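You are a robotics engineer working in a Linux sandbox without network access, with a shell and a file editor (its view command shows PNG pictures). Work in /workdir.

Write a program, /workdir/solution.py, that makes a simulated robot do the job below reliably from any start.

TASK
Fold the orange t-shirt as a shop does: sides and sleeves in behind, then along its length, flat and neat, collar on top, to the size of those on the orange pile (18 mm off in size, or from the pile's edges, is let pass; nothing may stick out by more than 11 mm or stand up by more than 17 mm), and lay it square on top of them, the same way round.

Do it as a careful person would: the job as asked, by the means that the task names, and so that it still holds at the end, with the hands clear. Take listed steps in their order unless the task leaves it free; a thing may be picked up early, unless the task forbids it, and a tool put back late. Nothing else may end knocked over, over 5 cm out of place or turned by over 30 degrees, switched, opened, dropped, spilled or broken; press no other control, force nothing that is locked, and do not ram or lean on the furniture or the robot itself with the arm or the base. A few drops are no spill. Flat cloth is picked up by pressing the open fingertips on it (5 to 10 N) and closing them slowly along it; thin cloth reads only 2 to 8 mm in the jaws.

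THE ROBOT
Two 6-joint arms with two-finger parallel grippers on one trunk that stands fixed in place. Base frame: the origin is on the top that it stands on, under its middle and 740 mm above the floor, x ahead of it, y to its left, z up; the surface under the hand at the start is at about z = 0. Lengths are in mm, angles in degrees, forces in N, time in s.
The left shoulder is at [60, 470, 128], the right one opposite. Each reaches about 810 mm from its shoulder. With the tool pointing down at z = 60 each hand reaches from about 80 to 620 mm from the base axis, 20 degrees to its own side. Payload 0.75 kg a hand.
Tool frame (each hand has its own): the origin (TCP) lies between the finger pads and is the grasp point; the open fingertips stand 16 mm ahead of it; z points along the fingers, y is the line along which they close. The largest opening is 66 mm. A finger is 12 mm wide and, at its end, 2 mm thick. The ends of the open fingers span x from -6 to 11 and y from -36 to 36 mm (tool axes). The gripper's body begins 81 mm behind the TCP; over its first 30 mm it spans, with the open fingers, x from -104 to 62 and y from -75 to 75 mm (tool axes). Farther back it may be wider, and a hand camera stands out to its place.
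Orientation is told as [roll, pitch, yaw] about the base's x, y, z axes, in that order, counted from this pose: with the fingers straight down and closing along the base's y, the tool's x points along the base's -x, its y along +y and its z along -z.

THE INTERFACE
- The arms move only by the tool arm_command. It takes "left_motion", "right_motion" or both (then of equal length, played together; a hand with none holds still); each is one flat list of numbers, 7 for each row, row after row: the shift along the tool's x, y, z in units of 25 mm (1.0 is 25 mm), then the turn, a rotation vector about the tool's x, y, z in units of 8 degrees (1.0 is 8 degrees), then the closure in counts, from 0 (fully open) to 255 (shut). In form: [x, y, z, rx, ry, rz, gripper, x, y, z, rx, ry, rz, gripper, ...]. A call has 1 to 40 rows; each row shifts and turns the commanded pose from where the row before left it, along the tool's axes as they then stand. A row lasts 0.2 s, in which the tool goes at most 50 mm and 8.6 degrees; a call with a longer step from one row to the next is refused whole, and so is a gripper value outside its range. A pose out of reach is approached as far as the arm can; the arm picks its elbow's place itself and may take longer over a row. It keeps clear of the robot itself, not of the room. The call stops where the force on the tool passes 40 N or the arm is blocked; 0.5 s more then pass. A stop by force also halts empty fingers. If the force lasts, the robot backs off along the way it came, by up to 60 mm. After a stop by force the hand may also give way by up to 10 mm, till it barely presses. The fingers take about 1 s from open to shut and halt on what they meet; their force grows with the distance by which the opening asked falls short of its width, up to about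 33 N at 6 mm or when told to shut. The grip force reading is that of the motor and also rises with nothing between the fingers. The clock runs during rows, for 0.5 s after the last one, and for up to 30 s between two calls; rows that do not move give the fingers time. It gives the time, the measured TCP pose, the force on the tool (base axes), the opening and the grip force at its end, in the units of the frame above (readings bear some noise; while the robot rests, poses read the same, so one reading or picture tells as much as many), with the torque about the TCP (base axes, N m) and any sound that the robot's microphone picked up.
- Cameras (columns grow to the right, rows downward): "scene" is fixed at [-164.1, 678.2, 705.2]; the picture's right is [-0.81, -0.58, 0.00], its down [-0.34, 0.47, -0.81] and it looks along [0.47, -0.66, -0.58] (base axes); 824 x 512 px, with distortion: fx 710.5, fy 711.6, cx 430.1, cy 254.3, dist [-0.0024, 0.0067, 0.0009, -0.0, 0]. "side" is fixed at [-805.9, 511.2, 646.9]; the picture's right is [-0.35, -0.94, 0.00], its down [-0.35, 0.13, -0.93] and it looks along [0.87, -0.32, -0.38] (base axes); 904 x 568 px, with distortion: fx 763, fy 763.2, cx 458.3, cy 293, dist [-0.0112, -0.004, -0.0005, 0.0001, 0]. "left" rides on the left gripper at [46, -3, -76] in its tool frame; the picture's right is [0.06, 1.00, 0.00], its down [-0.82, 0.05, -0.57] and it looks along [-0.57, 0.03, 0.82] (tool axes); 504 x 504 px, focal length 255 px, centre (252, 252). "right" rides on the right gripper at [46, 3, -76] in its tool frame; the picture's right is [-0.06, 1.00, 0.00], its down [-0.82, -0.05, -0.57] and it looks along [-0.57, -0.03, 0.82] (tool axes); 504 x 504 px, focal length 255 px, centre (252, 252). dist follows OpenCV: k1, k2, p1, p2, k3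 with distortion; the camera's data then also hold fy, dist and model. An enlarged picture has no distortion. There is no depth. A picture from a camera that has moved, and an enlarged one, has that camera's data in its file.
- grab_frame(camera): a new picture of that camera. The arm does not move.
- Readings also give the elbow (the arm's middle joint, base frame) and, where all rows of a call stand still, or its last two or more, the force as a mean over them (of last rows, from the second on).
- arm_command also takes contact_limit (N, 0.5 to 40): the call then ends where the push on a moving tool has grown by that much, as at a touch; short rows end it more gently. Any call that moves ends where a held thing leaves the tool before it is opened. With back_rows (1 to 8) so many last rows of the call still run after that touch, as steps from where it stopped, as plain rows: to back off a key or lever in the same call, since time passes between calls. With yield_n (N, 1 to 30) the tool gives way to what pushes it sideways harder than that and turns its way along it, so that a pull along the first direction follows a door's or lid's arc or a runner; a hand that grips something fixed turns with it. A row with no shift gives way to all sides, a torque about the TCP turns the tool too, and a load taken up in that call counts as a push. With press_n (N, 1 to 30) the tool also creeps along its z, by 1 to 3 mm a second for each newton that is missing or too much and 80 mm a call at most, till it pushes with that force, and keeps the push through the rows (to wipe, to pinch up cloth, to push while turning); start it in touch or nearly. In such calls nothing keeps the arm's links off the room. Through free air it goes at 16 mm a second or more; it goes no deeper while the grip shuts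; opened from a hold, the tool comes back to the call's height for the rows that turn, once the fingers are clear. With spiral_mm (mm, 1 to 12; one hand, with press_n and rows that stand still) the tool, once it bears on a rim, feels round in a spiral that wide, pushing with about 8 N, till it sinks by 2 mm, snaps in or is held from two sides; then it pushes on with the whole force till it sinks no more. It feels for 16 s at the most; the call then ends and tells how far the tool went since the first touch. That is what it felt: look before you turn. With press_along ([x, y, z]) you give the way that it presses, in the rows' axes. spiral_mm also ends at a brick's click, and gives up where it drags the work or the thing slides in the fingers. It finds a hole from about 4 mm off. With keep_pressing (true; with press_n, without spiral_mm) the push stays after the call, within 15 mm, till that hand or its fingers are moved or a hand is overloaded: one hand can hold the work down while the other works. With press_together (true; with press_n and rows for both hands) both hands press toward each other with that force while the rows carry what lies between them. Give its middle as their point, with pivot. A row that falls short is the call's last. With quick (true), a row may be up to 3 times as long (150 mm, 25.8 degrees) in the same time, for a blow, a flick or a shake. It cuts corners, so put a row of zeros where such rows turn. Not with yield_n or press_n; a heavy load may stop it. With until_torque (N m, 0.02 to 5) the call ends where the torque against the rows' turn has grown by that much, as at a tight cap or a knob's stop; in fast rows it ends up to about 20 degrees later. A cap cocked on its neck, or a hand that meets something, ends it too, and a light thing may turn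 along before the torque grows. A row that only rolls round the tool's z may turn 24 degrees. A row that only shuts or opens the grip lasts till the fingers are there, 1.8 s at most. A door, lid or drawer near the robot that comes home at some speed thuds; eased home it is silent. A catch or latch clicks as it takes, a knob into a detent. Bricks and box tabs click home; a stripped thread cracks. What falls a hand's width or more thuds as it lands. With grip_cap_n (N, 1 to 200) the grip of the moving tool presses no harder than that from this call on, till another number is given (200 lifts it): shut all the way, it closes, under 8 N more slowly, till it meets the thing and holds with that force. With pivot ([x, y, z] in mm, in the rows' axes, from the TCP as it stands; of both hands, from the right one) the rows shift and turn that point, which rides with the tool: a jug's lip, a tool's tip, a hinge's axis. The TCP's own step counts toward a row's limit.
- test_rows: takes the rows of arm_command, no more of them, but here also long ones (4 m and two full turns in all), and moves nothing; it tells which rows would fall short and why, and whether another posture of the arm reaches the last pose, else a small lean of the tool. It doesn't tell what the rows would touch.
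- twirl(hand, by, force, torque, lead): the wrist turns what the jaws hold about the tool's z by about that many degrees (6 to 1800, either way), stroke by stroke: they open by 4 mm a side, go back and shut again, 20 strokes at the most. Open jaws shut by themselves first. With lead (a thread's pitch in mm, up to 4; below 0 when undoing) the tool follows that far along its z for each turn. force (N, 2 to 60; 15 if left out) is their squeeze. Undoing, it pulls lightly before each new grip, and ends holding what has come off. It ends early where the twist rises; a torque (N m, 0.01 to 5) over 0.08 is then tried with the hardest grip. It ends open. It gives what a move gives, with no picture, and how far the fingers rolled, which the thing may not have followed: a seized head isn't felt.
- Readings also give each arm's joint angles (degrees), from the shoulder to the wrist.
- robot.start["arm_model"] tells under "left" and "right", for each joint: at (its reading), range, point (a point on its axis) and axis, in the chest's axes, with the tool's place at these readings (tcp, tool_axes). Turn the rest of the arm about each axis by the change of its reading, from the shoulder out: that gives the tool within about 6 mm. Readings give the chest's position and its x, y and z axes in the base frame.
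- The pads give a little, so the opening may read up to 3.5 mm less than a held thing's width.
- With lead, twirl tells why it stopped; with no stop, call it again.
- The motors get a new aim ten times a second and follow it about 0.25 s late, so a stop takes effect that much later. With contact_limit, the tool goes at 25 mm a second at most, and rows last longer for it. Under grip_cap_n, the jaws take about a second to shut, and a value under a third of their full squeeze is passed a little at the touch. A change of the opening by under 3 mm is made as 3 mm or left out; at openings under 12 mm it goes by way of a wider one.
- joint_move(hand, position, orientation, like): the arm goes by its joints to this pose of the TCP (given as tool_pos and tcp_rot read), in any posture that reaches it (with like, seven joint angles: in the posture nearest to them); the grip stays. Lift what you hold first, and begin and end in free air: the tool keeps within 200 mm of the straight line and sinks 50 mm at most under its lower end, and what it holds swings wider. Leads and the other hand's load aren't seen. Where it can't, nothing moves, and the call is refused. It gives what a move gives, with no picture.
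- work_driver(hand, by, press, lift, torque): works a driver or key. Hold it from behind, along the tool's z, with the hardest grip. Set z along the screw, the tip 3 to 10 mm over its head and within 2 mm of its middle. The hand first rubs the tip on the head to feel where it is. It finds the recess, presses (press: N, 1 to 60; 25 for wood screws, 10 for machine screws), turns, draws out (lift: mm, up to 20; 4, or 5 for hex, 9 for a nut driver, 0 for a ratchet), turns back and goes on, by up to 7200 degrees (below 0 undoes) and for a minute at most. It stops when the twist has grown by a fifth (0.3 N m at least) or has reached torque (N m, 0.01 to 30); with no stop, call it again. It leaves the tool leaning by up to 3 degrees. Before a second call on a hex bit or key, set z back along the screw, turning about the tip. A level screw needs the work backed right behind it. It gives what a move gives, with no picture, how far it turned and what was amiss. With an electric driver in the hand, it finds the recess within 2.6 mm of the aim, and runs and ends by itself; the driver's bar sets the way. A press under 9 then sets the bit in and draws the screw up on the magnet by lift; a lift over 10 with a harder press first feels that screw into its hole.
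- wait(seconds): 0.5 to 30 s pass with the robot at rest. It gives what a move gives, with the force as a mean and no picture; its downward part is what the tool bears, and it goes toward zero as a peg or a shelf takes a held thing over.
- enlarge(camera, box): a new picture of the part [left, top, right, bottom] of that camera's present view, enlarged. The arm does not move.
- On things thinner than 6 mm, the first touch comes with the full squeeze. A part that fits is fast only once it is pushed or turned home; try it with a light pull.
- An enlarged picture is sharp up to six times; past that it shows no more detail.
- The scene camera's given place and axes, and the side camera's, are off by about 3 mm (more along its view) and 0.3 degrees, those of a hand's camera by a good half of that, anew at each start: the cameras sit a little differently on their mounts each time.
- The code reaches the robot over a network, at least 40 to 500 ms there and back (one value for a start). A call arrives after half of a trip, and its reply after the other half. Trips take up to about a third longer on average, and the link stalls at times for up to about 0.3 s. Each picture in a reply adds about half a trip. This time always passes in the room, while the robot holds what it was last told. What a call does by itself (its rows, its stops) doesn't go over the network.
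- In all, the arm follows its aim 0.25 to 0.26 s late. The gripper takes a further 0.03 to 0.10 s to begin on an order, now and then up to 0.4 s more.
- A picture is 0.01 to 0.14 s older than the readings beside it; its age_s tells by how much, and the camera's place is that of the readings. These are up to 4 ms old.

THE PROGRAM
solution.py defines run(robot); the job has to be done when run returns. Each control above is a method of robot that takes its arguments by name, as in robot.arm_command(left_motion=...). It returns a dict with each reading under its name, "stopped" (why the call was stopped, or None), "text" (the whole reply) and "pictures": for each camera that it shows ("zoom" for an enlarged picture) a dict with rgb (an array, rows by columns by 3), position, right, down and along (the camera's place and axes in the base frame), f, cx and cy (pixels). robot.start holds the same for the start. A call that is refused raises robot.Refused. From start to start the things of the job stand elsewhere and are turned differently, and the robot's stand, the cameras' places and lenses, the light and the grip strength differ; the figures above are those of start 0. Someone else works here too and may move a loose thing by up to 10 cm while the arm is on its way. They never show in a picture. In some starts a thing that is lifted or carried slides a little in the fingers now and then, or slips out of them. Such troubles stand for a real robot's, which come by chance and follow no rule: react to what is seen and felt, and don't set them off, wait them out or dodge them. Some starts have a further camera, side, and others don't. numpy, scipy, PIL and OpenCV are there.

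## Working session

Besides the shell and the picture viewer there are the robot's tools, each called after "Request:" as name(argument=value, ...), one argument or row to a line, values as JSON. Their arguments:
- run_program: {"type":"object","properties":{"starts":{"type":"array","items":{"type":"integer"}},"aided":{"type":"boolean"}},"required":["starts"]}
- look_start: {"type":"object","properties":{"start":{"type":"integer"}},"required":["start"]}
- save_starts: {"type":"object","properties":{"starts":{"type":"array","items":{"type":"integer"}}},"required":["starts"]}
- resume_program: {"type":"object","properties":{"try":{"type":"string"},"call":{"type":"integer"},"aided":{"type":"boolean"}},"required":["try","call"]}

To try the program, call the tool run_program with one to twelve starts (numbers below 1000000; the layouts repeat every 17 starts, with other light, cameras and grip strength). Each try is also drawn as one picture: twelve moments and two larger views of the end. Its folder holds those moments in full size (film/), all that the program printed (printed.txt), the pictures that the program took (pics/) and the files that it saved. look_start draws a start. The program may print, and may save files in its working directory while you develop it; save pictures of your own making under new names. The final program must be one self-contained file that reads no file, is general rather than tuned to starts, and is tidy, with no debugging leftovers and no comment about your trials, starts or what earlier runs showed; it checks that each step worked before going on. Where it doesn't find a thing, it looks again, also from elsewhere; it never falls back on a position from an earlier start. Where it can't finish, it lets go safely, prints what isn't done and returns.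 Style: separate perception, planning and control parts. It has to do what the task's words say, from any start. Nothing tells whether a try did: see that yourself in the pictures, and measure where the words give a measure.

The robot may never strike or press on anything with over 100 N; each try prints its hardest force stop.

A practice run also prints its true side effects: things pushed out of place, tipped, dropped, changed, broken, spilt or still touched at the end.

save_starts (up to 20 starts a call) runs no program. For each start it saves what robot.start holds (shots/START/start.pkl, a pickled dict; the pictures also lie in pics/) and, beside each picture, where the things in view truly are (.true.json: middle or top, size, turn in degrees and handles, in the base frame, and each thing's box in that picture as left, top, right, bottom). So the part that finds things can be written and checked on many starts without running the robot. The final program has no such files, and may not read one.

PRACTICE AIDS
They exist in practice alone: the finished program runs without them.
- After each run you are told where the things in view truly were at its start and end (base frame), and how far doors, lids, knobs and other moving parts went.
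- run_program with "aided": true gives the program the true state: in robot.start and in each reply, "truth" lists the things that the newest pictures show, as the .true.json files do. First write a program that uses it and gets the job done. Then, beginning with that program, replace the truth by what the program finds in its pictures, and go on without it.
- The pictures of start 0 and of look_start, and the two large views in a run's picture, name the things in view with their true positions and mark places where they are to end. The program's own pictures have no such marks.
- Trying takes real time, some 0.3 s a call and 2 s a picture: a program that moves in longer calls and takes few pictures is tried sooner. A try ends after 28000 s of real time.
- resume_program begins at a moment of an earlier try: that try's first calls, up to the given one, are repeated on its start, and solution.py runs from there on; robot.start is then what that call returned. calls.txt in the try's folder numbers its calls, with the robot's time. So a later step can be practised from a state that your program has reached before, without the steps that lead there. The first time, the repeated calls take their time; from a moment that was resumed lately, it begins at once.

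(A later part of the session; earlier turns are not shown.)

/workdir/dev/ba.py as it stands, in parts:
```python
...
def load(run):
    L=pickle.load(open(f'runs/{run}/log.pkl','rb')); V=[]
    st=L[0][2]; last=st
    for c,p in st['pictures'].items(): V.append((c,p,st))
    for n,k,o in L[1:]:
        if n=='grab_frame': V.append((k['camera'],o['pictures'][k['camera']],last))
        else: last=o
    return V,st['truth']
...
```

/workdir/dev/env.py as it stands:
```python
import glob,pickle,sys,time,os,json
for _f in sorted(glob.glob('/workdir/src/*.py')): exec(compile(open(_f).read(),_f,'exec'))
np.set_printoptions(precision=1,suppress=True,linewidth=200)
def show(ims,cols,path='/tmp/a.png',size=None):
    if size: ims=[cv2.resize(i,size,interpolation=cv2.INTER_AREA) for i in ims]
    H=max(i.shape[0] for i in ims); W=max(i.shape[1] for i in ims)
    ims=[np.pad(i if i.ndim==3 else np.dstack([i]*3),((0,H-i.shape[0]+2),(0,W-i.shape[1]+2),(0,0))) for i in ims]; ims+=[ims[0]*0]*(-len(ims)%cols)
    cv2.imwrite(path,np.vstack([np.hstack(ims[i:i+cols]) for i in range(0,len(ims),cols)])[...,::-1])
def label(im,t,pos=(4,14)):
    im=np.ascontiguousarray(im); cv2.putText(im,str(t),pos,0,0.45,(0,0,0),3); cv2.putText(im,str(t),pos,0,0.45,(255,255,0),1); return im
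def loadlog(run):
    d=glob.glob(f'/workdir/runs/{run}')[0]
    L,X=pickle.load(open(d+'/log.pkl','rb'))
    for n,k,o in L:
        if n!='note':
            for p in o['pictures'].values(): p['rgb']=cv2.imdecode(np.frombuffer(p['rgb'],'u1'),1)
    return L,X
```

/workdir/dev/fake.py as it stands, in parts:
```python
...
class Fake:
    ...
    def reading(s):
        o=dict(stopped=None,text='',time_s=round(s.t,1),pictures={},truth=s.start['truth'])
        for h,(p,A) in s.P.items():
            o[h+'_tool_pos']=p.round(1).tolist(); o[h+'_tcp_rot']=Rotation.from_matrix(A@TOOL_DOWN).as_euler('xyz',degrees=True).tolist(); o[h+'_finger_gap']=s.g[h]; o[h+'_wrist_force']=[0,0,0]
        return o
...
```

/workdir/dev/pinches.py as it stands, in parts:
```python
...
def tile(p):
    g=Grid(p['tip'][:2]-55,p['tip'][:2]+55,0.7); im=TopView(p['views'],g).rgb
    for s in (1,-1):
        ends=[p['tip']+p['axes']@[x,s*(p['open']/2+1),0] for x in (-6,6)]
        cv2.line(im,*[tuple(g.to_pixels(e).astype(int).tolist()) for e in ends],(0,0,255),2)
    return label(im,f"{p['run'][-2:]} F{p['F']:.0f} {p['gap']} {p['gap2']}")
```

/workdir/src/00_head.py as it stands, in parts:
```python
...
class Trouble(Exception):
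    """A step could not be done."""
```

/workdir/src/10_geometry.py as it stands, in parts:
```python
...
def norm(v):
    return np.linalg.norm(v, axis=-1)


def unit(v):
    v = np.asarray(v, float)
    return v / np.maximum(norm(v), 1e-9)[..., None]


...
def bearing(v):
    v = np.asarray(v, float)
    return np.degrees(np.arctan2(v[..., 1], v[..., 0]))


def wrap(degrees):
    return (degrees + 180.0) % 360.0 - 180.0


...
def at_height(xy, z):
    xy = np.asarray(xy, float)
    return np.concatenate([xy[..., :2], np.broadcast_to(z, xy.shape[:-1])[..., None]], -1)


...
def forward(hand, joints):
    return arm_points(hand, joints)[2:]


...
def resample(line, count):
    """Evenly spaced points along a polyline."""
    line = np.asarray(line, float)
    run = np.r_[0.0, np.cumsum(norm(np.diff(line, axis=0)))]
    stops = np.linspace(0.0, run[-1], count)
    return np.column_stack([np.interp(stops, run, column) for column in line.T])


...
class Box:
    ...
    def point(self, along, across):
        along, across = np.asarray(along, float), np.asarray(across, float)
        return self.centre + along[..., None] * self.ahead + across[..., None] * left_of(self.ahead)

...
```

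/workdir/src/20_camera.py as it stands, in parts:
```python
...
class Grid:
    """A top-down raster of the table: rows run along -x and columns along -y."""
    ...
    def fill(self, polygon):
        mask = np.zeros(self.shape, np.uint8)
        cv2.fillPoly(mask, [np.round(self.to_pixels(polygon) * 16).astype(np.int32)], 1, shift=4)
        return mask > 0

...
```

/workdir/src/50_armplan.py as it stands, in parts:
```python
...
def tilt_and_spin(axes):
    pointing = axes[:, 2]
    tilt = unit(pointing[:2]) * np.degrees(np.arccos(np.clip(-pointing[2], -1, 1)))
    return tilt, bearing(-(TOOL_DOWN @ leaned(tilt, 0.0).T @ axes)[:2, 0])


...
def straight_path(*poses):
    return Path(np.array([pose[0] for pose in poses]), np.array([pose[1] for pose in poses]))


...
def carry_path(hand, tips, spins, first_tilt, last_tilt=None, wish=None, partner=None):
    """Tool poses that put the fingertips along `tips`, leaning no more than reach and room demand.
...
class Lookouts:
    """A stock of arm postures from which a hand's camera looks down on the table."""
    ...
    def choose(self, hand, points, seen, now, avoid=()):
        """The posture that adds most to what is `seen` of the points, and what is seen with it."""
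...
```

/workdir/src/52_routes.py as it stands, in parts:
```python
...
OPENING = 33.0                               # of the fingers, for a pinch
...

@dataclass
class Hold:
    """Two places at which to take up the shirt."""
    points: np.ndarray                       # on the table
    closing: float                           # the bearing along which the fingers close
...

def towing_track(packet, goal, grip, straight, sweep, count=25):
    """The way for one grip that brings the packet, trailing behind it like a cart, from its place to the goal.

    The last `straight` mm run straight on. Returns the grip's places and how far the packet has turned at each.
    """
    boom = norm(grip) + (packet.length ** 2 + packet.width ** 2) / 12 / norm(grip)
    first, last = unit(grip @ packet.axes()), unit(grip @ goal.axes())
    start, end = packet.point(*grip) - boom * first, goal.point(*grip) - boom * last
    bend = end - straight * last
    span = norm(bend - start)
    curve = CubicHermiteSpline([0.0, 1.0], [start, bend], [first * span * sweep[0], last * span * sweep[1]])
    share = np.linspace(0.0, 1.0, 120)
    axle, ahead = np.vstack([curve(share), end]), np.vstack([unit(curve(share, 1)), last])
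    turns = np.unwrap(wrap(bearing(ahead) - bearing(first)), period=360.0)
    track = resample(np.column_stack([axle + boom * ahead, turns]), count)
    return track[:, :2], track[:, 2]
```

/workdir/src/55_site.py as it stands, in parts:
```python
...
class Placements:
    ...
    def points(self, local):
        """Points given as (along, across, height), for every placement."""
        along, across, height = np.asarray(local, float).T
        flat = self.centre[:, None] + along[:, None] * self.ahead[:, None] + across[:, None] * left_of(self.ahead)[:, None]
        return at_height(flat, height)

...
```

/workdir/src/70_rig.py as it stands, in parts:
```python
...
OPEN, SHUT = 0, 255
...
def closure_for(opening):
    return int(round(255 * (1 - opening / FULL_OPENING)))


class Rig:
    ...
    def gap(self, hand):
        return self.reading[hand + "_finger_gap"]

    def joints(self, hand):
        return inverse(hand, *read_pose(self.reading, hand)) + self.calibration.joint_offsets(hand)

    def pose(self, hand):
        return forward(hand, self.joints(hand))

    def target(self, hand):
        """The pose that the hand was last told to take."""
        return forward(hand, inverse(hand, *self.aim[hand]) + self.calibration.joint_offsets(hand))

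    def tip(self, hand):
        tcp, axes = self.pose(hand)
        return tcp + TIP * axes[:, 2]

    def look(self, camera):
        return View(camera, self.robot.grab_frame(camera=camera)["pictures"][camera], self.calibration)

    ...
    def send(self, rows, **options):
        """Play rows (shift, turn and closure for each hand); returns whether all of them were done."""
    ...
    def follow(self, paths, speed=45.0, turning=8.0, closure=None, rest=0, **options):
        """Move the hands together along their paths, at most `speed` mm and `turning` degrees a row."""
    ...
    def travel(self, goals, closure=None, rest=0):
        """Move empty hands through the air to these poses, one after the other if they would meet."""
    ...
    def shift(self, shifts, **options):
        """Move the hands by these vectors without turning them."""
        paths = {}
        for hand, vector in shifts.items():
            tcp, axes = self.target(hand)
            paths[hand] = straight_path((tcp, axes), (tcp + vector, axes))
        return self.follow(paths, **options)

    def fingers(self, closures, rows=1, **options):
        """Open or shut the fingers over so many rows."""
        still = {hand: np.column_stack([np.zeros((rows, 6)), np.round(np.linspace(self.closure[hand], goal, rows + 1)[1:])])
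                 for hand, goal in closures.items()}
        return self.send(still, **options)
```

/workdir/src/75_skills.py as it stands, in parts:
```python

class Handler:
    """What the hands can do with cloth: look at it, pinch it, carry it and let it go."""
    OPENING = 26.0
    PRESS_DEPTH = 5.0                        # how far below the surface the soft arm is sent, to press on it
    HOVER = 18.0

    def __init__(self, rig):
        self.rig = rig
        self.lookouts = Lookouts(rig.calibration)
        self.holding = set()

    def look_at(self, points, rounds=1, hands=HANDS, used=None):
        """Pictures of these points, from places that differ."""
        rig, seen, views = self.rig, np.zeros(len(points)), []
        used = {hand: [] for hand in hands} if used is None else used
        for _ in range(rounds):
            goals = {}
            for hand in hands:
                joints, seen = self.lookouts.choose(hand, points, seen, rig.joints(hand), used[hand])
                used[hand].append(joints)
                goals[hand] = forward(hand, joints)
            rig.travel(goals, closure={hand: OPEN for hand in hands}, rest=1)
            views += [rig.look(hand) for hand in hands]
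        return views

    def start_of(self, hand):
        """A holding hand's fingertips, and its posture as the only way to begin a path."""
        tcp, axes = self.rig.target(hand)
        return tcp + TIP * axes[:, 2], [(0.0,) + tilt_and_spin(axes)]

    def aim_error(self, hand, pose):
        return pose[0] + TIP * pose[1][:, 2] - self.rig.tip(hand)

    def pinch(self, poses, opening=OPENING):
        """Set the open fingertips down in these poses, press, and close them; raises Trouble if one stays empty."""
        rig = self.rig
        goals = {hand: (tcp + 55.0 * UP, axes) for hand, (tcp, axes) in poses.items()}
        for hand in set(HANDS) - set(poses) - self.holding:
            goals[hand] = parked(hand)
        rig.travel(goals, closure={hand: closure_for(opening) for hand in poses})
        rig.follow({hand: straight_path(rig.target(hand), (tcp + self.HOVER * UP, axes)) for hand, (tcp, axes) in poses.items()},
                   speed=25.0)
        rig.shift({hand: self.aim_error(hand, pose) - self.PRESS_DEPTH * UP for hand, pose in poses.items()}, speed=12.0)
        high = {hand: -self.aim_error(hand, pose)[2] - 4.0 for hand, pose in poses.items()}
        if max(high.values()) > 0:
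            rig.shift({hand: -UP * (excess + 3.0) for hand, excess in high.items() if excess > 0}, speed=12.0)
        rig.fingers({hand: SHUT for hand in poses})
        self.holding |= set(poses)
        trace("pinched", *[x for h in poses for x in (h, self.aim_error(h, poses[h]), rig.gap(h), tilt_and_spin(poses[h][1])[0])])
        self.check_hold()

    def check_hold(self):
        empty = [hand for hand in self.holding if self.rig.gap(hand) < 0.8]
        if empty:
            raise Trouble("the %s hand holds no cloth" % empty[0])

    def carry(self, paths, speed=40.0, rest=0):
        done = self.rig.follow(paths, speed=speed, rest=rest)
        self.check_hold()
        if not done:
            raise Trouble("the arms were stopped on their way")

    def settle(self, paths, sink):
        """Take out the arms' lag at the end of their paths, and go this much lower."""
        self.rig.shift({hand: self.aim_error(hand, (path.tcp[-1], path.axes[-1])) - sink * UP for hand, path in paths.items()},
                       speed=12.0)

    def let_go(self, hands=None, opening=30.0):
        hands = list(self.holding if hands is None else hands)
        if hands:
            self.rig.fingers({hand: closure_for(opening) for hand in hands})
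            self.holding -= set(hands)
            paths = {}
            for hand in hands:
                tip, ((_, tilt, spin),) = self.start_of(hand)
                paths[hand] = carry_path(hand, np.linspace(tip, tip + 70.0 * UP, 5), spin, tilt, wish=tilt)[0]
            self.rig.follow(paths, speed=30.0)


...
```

```bash
cd /workdir && python3 - <<'EOF'
import re
def sub(path,a,b,n=1):
    s=open(path).read(); assert a in s,(path,a); open(path,'w').write(s.replace(a,b,n))
# rig
sub('src/70_rig.py','''    def joints(self, hand):''','''    def lift(self, hand):
        """The upward force on a hand."""
        return self.reading[hand + "_wrist_force"][2]

    def joints(self, hand):''')
s=open('src/70_rig.py').read(); s=s[:s.index('    def fingers(')]+'''    def fingers(self, closures, rows=4):
        """Open or shut the fingers over so many rows, in which the hands all but stand still."""
        steps = np.tile([0.0, 0.0, -0.15, 0.0, 0.0, 0.0], (rows + 1, 1))
        share = np.minimum(np.arange(1, rows + 2) / rows, 1.0)
        return self.send({hand: np.column_stack([steps, np.round(self.closure[hand] + share * (goal - self.closure[hand]))])
                          for hand, goal in closures.items()})
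'''
open('src/70_rig.py','w').write(s)
open('src/75_skills.py','w').write('''

class Handler:
    """What the hands can do with cloth: look at it, pinch it, carry it and let it go."""
    HOVER = 18.0
    PRESS = (5.0, 17.0)                      # the least and the most force for a pinch, as the motors tell it

    def __init__(self, rig):
        self.rig = rig
        self.lookouts = Lookouts(rig.calibration)
        self.holding = set()

    def look_at(self, points, rounds=1, hands=HANDS, used=None):
        """Pictures of these points, from places that differ."""
        rig, seen, views = self.rig, np.zeros(len(points)), []
        used = {hand: [] for hand in hands} if used is None else used
        for _ in range(rounds):
            goals = {}
            for hand in hands:
                joints, seen = self.lookouts.choose(hand, points, seen, rig.joints(hand), used[hand])
                used[hand].append(joints)
                goals[hand] = forward(hand, joints)
            rig.travel(goals, closure={hand: OPEN for hand in hands}, rest=1)
            views += [rig.look(hand) for hand in hands]
        return views

    def start_of(self, hand):
        """A holding hand's fingertips, and its posture as the only way to begin a path."""
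        tcp, axes = self.rig.target(hand)
        return tcp + TIP * axes[:, 2], [(0.0,) + tilt_and_spin(axes)]

    def aim_error(self, hand, pose):
        return pose[0] + TIP * pose[1][:, 2] - self.rig.tip(hand)

    def pinch(self, poses):
        """Set the open fingertips down in these poses, press, and close them; raises Trouble if one stays empty."""
        rig = self.rig
        goals = {hand: (tcp + 55.0 * UP, axes) for hand, (tcp, axes) in poses.items()}
        for hand in set(HANDS) - set(poses) - self.holding:
            goals[hand] = parked(hand)
        rig.travel(goals, closure={hand: closure_for(OPENING) for hand in poses})
        rig.follow({hand: straight_path(rig.target(hand), (tcp + self.HOVER * UP, axes)) for hand, (tcp, axes) in poses.items()},
                   speed=25.0)
        unloaded = {hand: rig.lift(hand) for hand in poses}
        rig.shift({hand: self.aim_error(hand, pose) + pressing_offset(hand, *pose) for hand, pose in poses.items()}, speed=10.0)
        for _ in range(4):
            force = {hand: rig.lift(hand) - unloaded[hand] for hand in poses}
            amends = {hand: np.clip((force[hand] - np.mean(self.PRESS)) / 2.5, -3.5, 6.0) * UP
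                      for hand in poses if not self.PRESS[0] < force[hand] < self.PRESS[1]}
            if not amends:
                break
            rig.shift(amends, speed=10.0, rest=1)
        rig.fingers({hand: SHUT for hand in poses})
        self.holding |= set(poses)
        trace("pinched", *[x for h in poses for x in (h, self.aim_error(h, poses[h]), rig.gap(h), tilt_and_spin(poses[h][1])[0], force[h])])
        self.check_hold()

    def pinch_for(self, paths):
        self.pinch({hand: (path.tcp[0], path.axes[0]) for hand, path in paths.items()})

    def check_hold(self):
        empty = [hand for hand in self.holding if self.rig.gap(hand) < 0.8]
        if empty:
            raise Trouble("the %s hand holds no cloth" % empty[0])

    def carry(self, paths, speed=40.0, rest=0):
        done = self.rig.follow(paths, speed=speed, rest=rest)
        self.check_hold()
        if not done:
            raise Trouble("the arms were stopped on their way")

    def settle(self, paths, sink=0.0):
        """Take out the arms' lag at the end of their paths, and go this much lower."""
        self.rig.shift({hand: self.aim_error(hand, (path.tcp[-1], path.axes[-1])) - sink * UP for hand, path in paths.items()},
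                       speed=10.0, rest=1)
        trace("placed", *[x for h, p in paths.items() for x in (h, self.aim_error(h, (p.tcp[-1], p.axes[-1])), tilt_and_spin(p.axes[-1])[0], self.rig.lift(h))])

    def let_go(self, hands=None, stroke=np.zeros(2)):
        """Open the fingers, stroke the cloth along a vector, and rise."""
        hands = list(self.holding if hands is None else hands)
        if hands:
            self.rig.fingers({hand: closure_for(OPENING + 3.0) for hand in hands}, rows=3)
            self.holding -= set(hands)
            paths = {}
            for hand in hands:
                tip, ((_, tilt, spin),) = self.start_of(hand)
                route = tip + at_height(np.outer([0.0, 0.5, 1.0, 1.0, 1.0], stroke), np.array([0.0, 1.0, 3.0, 35.0, 70.0]))
                paths[hand] = carry_path(hand, route, spin, tilt, wish=tilt)[0]
            self.rig.follow(paths, speed=25.0)


def pressing_offset(hand, tcp, axes):
    """Where to aim from a place on the table so that the soft arm, which slides outward, presses on that place."""
    lean = np.sqrt(max(1 - axes[2, 2] ** 2, 0.0))
    touch = 1.6 + lean * (11.0 if axes[2, 0] < 0 else 6.0)
    return at_height(-2.5 * unit((tcp - SHOULDER[hand])[:2]), touch - 3.5)


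def parked(hand):
    """A pose on the hand's own side, out of the other one's way."""
    return np.array([330.0, SIDE[hand] * 450.0, 260.0]), TOOL_DOWN
''')
s=open('src/52_routes.py').read(); s=s[:s.index('def towing_track')]+'''def towing_way(grip):
    """The direction, in its own axes, in which a packet trails behind a grip."""
    return unit(grip - PACKET_BALANCE)


def towing_track(packet, goal, grip, straight, sweep, count=31):
    """The way for one grip that brings the packet, trailing behind it like a cart, from its place to the goal.

    The last `straight` mm run straight on. Returns the grip's places and how far the packet has turned at each.
    """
    lever = norm(grip - PACKET_BALANCE)
    boom = lever + (packet.length ** 2 + packet.width ** 2) / 12 / lever
    first, last = towing_way(grip) @ packet.axes(), towing_way(grip) @ goal.axes()
    start, end = packet.point(*grip) - boom * first, goal.point(*grip) - boom * last
    bend = end - straight * last
    span = norm(bend - start)
    curve = CubicHermiteSpline([0.0, 1.0], [start, bend], [first * span * sweep[0], last * span * sweep[1]])
    share = np.linspace(0.0, 1.0, 120)
    axle, ahead = np.vstack([curve(share), end]), np.vstack([unit(curve(share, 1)), last])
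    turns = np.unwrap(wrap(bearing(ahead) - bearing(first)), period=360.0)
    track = resample(np.column_stack([axle + boom * ahead, turns]), count)
    return track[:, :2], track[:, 2]
'''
s=s.replace('''

@dataclass
class Hold:''','''PACKET_BALANCE = np.array([-8.0, 0.0])        # the centre of mass of the folded shirt, from its middle
GATHERED = OPENING / 2 - 4.0                 # by so much a pinch draws the cloth towards the fingers


@dataclass
class Hold:''',1)
open('src/52_routes.py','w').write(s)
EOF
python3 - <<'EOF'
exec(open('/workdir/dev/env.py').read())
g=Grid((-300,-300),(300,300),1.); m=g.fill(PATTERN_POLYGON); P=g.points()[m]; print(np.abs(P[:,0]).mean()-121, len(P))
EOF
grep -h -i "orange pile\|folded" runs/009_start41/printed.txt | head; ls runs/009_start41; python3 - <<'EOF'
exec(open('/workdir/dev/env.py').read())
for r in sorted(glob.glob('/workdir/runs/00[4-9]*')):
    try: L,X=pickle.load(open(r+'/log.pkl','rb'))
    except Exception: continue
    seen={}
    for n,k,o in L:
        if n!='note' and o.get('truth'):
            for t in o['truth']:
                if t['name']!='orange t-shirt':
                    c=t.get('centre') or t.get('middle') or t.get('top'); seen.setdefault(t['name'],[]).append(c)
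    print(r[-11:],{k:round(float(np.ptp(np.array(v),axis=0).max()),1) for k,v in seen.items() if np.ptp(np.array(v),axis=0).max()>1}, len(seen))
print(seen.keys())
EOF
```

```text
-6.765981623786928 174247
calls.txt
film
film.png
log.pkl
pics
printed.txt
solution.py
trace.txt
/005_start0 {'folded orange t-shirt': 21.0} 1
005_start10 {'folded orange t-shirt': 21.0} 1
005_start13 {'folded orange t-shirt': 64.0} 1
005_start15 {'folded orange t-shirt': 21.0} 1
/005_start7 {'folded orange t-shirt': 21.0} 1
/005_start9 {'folded orange t-shirt': 21.0} 1
006_start17 {'folded orange t-shirt': 21.0} 1
006_start18 {'folded orange t-shirt': 21.0} 1
006_start19 {'folded orange t-shirt': 21.0} 1
006_start20 {'folded orange t-shirt': 21.0} 1
006_start21 {'folded orange t-shirt': 21.0} 1
006_start22 {'folded orange t-shirt': 21.0} 1
006_start23 {'folded orange t-shirt': 21.0} 1
006_start24 {'folded orange t-shirt': 21.0} 1
006_start25 {'folded orange t-shirt': 21.0} 1
006_start26 {'folded orange t-shirt': 21.0} 1
006_start27 {'folded orange t-shirt': 21.0} 1
006_start28 {'folded orange t-shirt': 21.0} 1
007_start29 {'folded orange t-shirt': 21.0} 1
007_start30 {'folded orange t-shirt': 21.0} 1
007_start31 {'folded orange t-shirt': 21.0} 1
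007_start32 {'folded orange t-shirt': 21.0} 1
007_start33 {'folded orange t-shirt': 21.0} 1
009_start41 {'folded orange t-shirt': 21.0} 1
009_start43 {'folded orange t-shirt': 21.0} 1
009_start44 {'folded orange t-shirt': 21.0} 1
009_start49 {'folded orange t-shirt': 21.0} 1
009_start58 {'folded orange t-shirt': 21.0} 1
009_start60 {'folded orange t-shirt': 21.0} 1
009_start61 {'folded orange t-shirt': 21.0} 1
009_start66 {'folded orange t-shirt': 21.0} 1
009_start75 {'folded orange t-shirt': 21.0} 1
009_start77 {'folded orange t-shirt': 21.0} 1
009_start78 {'folded orange t-shirt': 21.0} 1
009_start83 {'folded orange t-shirt': 21.0} 1
dict_keys(['folded orange t-shirt'])
```

```bash
cd /workdir && python3 - <<'EOF'
exec(open('/workdir/dev/env.py').read())
L,X=pickle.load(open('/workdir/runs/005_start13/log.pkl','rb'))
last=None;i=0
for n,k,o in L:
    if n!='note':
        if o.get('truth'):
            c=[t.get('centre') or t.get('middle') or t.get('top') for t in o['truth'] if t['name']!='orange t-shirt']
            if c!=last and c: print(i,n,c); last=c
        i+=1
EOF
cut -c1-150 runs/005_start13/trace.txt | grep -v grab | sed -n 1,30p
```

```text
0 start [[179.0, -212.0, 31.0], [188.0, -224.0, 10.0]]
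7 arm_command [[179.0, -212.0, 31.0]]
14 arm_command [[179.0, -212.0, 31.0], [188.0, -224.0, 10.0]]
33 arm_command [[163.0, -231.0, 10.0], [124.0, -237.0, 31.0]]
36 arm_command [[124.0, -237.0, 31.0], [163.0, -231.0, 10.0]]
1 arm_command rows=7 t=2.6 real=3 {'quick': True} l:[257.7, 174.3, 334.8] F[-5.6, 6.1, -5.6] g66.1 r:[235.6, -253.0, 349.2] F[-0.1, 0.1, -4.2] g66.1
4 arm_command rows=8 t=6.6 real=2 {'quick': True} l:[138.4, 174.9, 232.6] F[2.8, -5.0, 3.7] g66.1 r:[220.2, -161.2, 226.4] F[4.7, 3.3, 1.7] g66.1 ["le
7 arm_command rows=8 t=10.8 real=4 {'quick': True} l:[177.8, 128.5, 324.1] F[-3.6, 4.2, -4.0] g66.1 r:[354.3, -154.3, 471.8] F[-8.8, -3.8, -11.0] g66.
10 arm_command rows=6 t=14.5 real=3 {'quick': True} l:[152.0, 123.0, 507.9] F[-0.1, 5.7, -11.3] g66.1 r:[188.9, -126.0, 525.0] F[1.6, 3.9, 5.2] g66.1 
# calib 1.0 [[-0.8, 0.3, -0.1, 1.6, 0.4, -0.8], [-1.0, 0.1, -0.3, 2.4, 1.8, -3.1]]
# press 30
# truth [[184.0, 107.0, 2.0], [252.0, 60.0, 4.0], [254.0, 3.0, 1.0], [203.0, 176.0, 1.0], [362.0, 69.0, 9.0]] 0.2 88.0
14 arm_command rows=11 t=21.1 real=4 {'quick': True} l:[211.1, 161.4, 121.0] F[0.6, -1.0, 4.0] g30.0
15 arm_command rows=6 t=23.4 real=17 {} l:[214.6, 160.0, 27.1] F[0.4, -2.3, 4.1] g30.0
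16 arm_command rows=3 t=25.0 real=28 {'press_n': 6} l:[215.3, 159.0, 24.8] F[-1.1, -1.3, 9.6] g30.0
17 arm_command rows=5 t=32.0 real=127 {'press_n': 6} l:[217.3, 159.9, 24.0] F[1.3, -1.1, 9.5] g6.2
# pinched left [209.7, 166.1] [216.1, 160.9, 6.1] 6.2
18 arm_command rows=19 t=37.0 real=68 {} l:[276.4, 73.0, 647.3] F[-5.1, 5.5, -14.9] g5.6
# truth [[331.0, 123.0, 349.0], [224.0, 15.0, 172.0], [291.0, 35.0, 183.0], [251.0, 62.0, 599.0], [276.0, 71.0, 391.0]] 0.1 642.0
21 arm_command rows=14 t=42.6 real=34 {} l:[300.0, 291.1, 317.6] F[6.5, -3.8, 5.1] g5.3
# truth [[275.0, 334.0, 2.0], [225.0, 85.0, 1.0], [291.0, 102.0, 1.0], [257.0, 305.0, 274.0], [290.0, 273.0, 48.0]] 0.2 325.0
23 arm_command rows=4 t=45.2 real=11 {'quick': True} r:[249.0, -119.9, 406.6] F[0.0, 0.7, 4.8] g66.1
25 arm_command rows=10 t=49.1 real=22 {'quick': True} r:[229.8, 103.3, 64.5] F[-4.2, -14.3, -1.5] g30.0
26 arm_command rows=3 t=50.8 real=11 {} r:[231.1, 107.1, 30.8] F[0.2, 2.7, 4.5] g30.0
27 arm_command rows=3 t=52.4 real=12 {'press_n': 6} r:[230.9, 107.4, 21.5] F[-1.5, -5.3, 2.8] g30.0
28 arm_command rows=5 t=59.6 real=55 {'press_n': 6} r:[229.5, 112.1, 20.6] F[-2.3, -10.4, 8.3] g5.0
# pinched right [229.8, 98.2] [231.2, 108.9, 4.7] 5.0
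# span 352.3
# truth [[274.0, 332.0, 2.0], [225.0, 90.0, 1.0], [291.0, 102.0, 1.0], [256.0, 305.0, 274.0], [289.0, 273.0, 47.0]] 0.2 325.0
30 arm_command rows=13 t=64.2 real=27 {} l:[394.2, 217.8, 459.4] F[-8.1, 4.5, -12.7] g5.3 r:[403.2, -130.0, 443.4] F[0.7, 0.6, -3.8] g1.1
# truth [[362.0, 28.0, 211.0], [402.0, -146.0, 358.0], [419.0, -41.0, 63.0], [361.0, 221.0, 404.0], [383.0, 199.0, 191.0]] 0.2 457.0
33 arm_command rows=16 t=70.6 real=32 {} l:[227.2, 215.4, 40.5] F[-3.4, 5.6, -0.2] g5.3 r:[254.1, -129.5, 52.3] F[0.3, -0.6, -5.2] g1.1 STOP stopped i
34 arm_command rows=2 t=77.6 real=39 {} l:[227.2, 215.3, 40.7] F[-1.6, 1.0, -0.6] g40.3 r:[255.6, -128.6, 54.5] F[-0.4, -0.9, -3.1] g40.0 ['stops so f
35 arm_command rows=3 t=79.3 real=8 {} l:[226.1, 216.3, 102.4] F[0.3, -0.2, -5.1] g40.3 r:[256.5, -129.3, 123.0] F[-0.5, 0.7, -4.7] g40.0 ['stops so f
36 arm_command rows=10 t=82.4 real=2 {'quick': True} l:[363.4, 399.2, 557.3] F[-0.9, -0.6, -6.8] g66.1 r:[290.7, -147.9, 424.8] F[-0.8, -0.5, -6.1] g6
```

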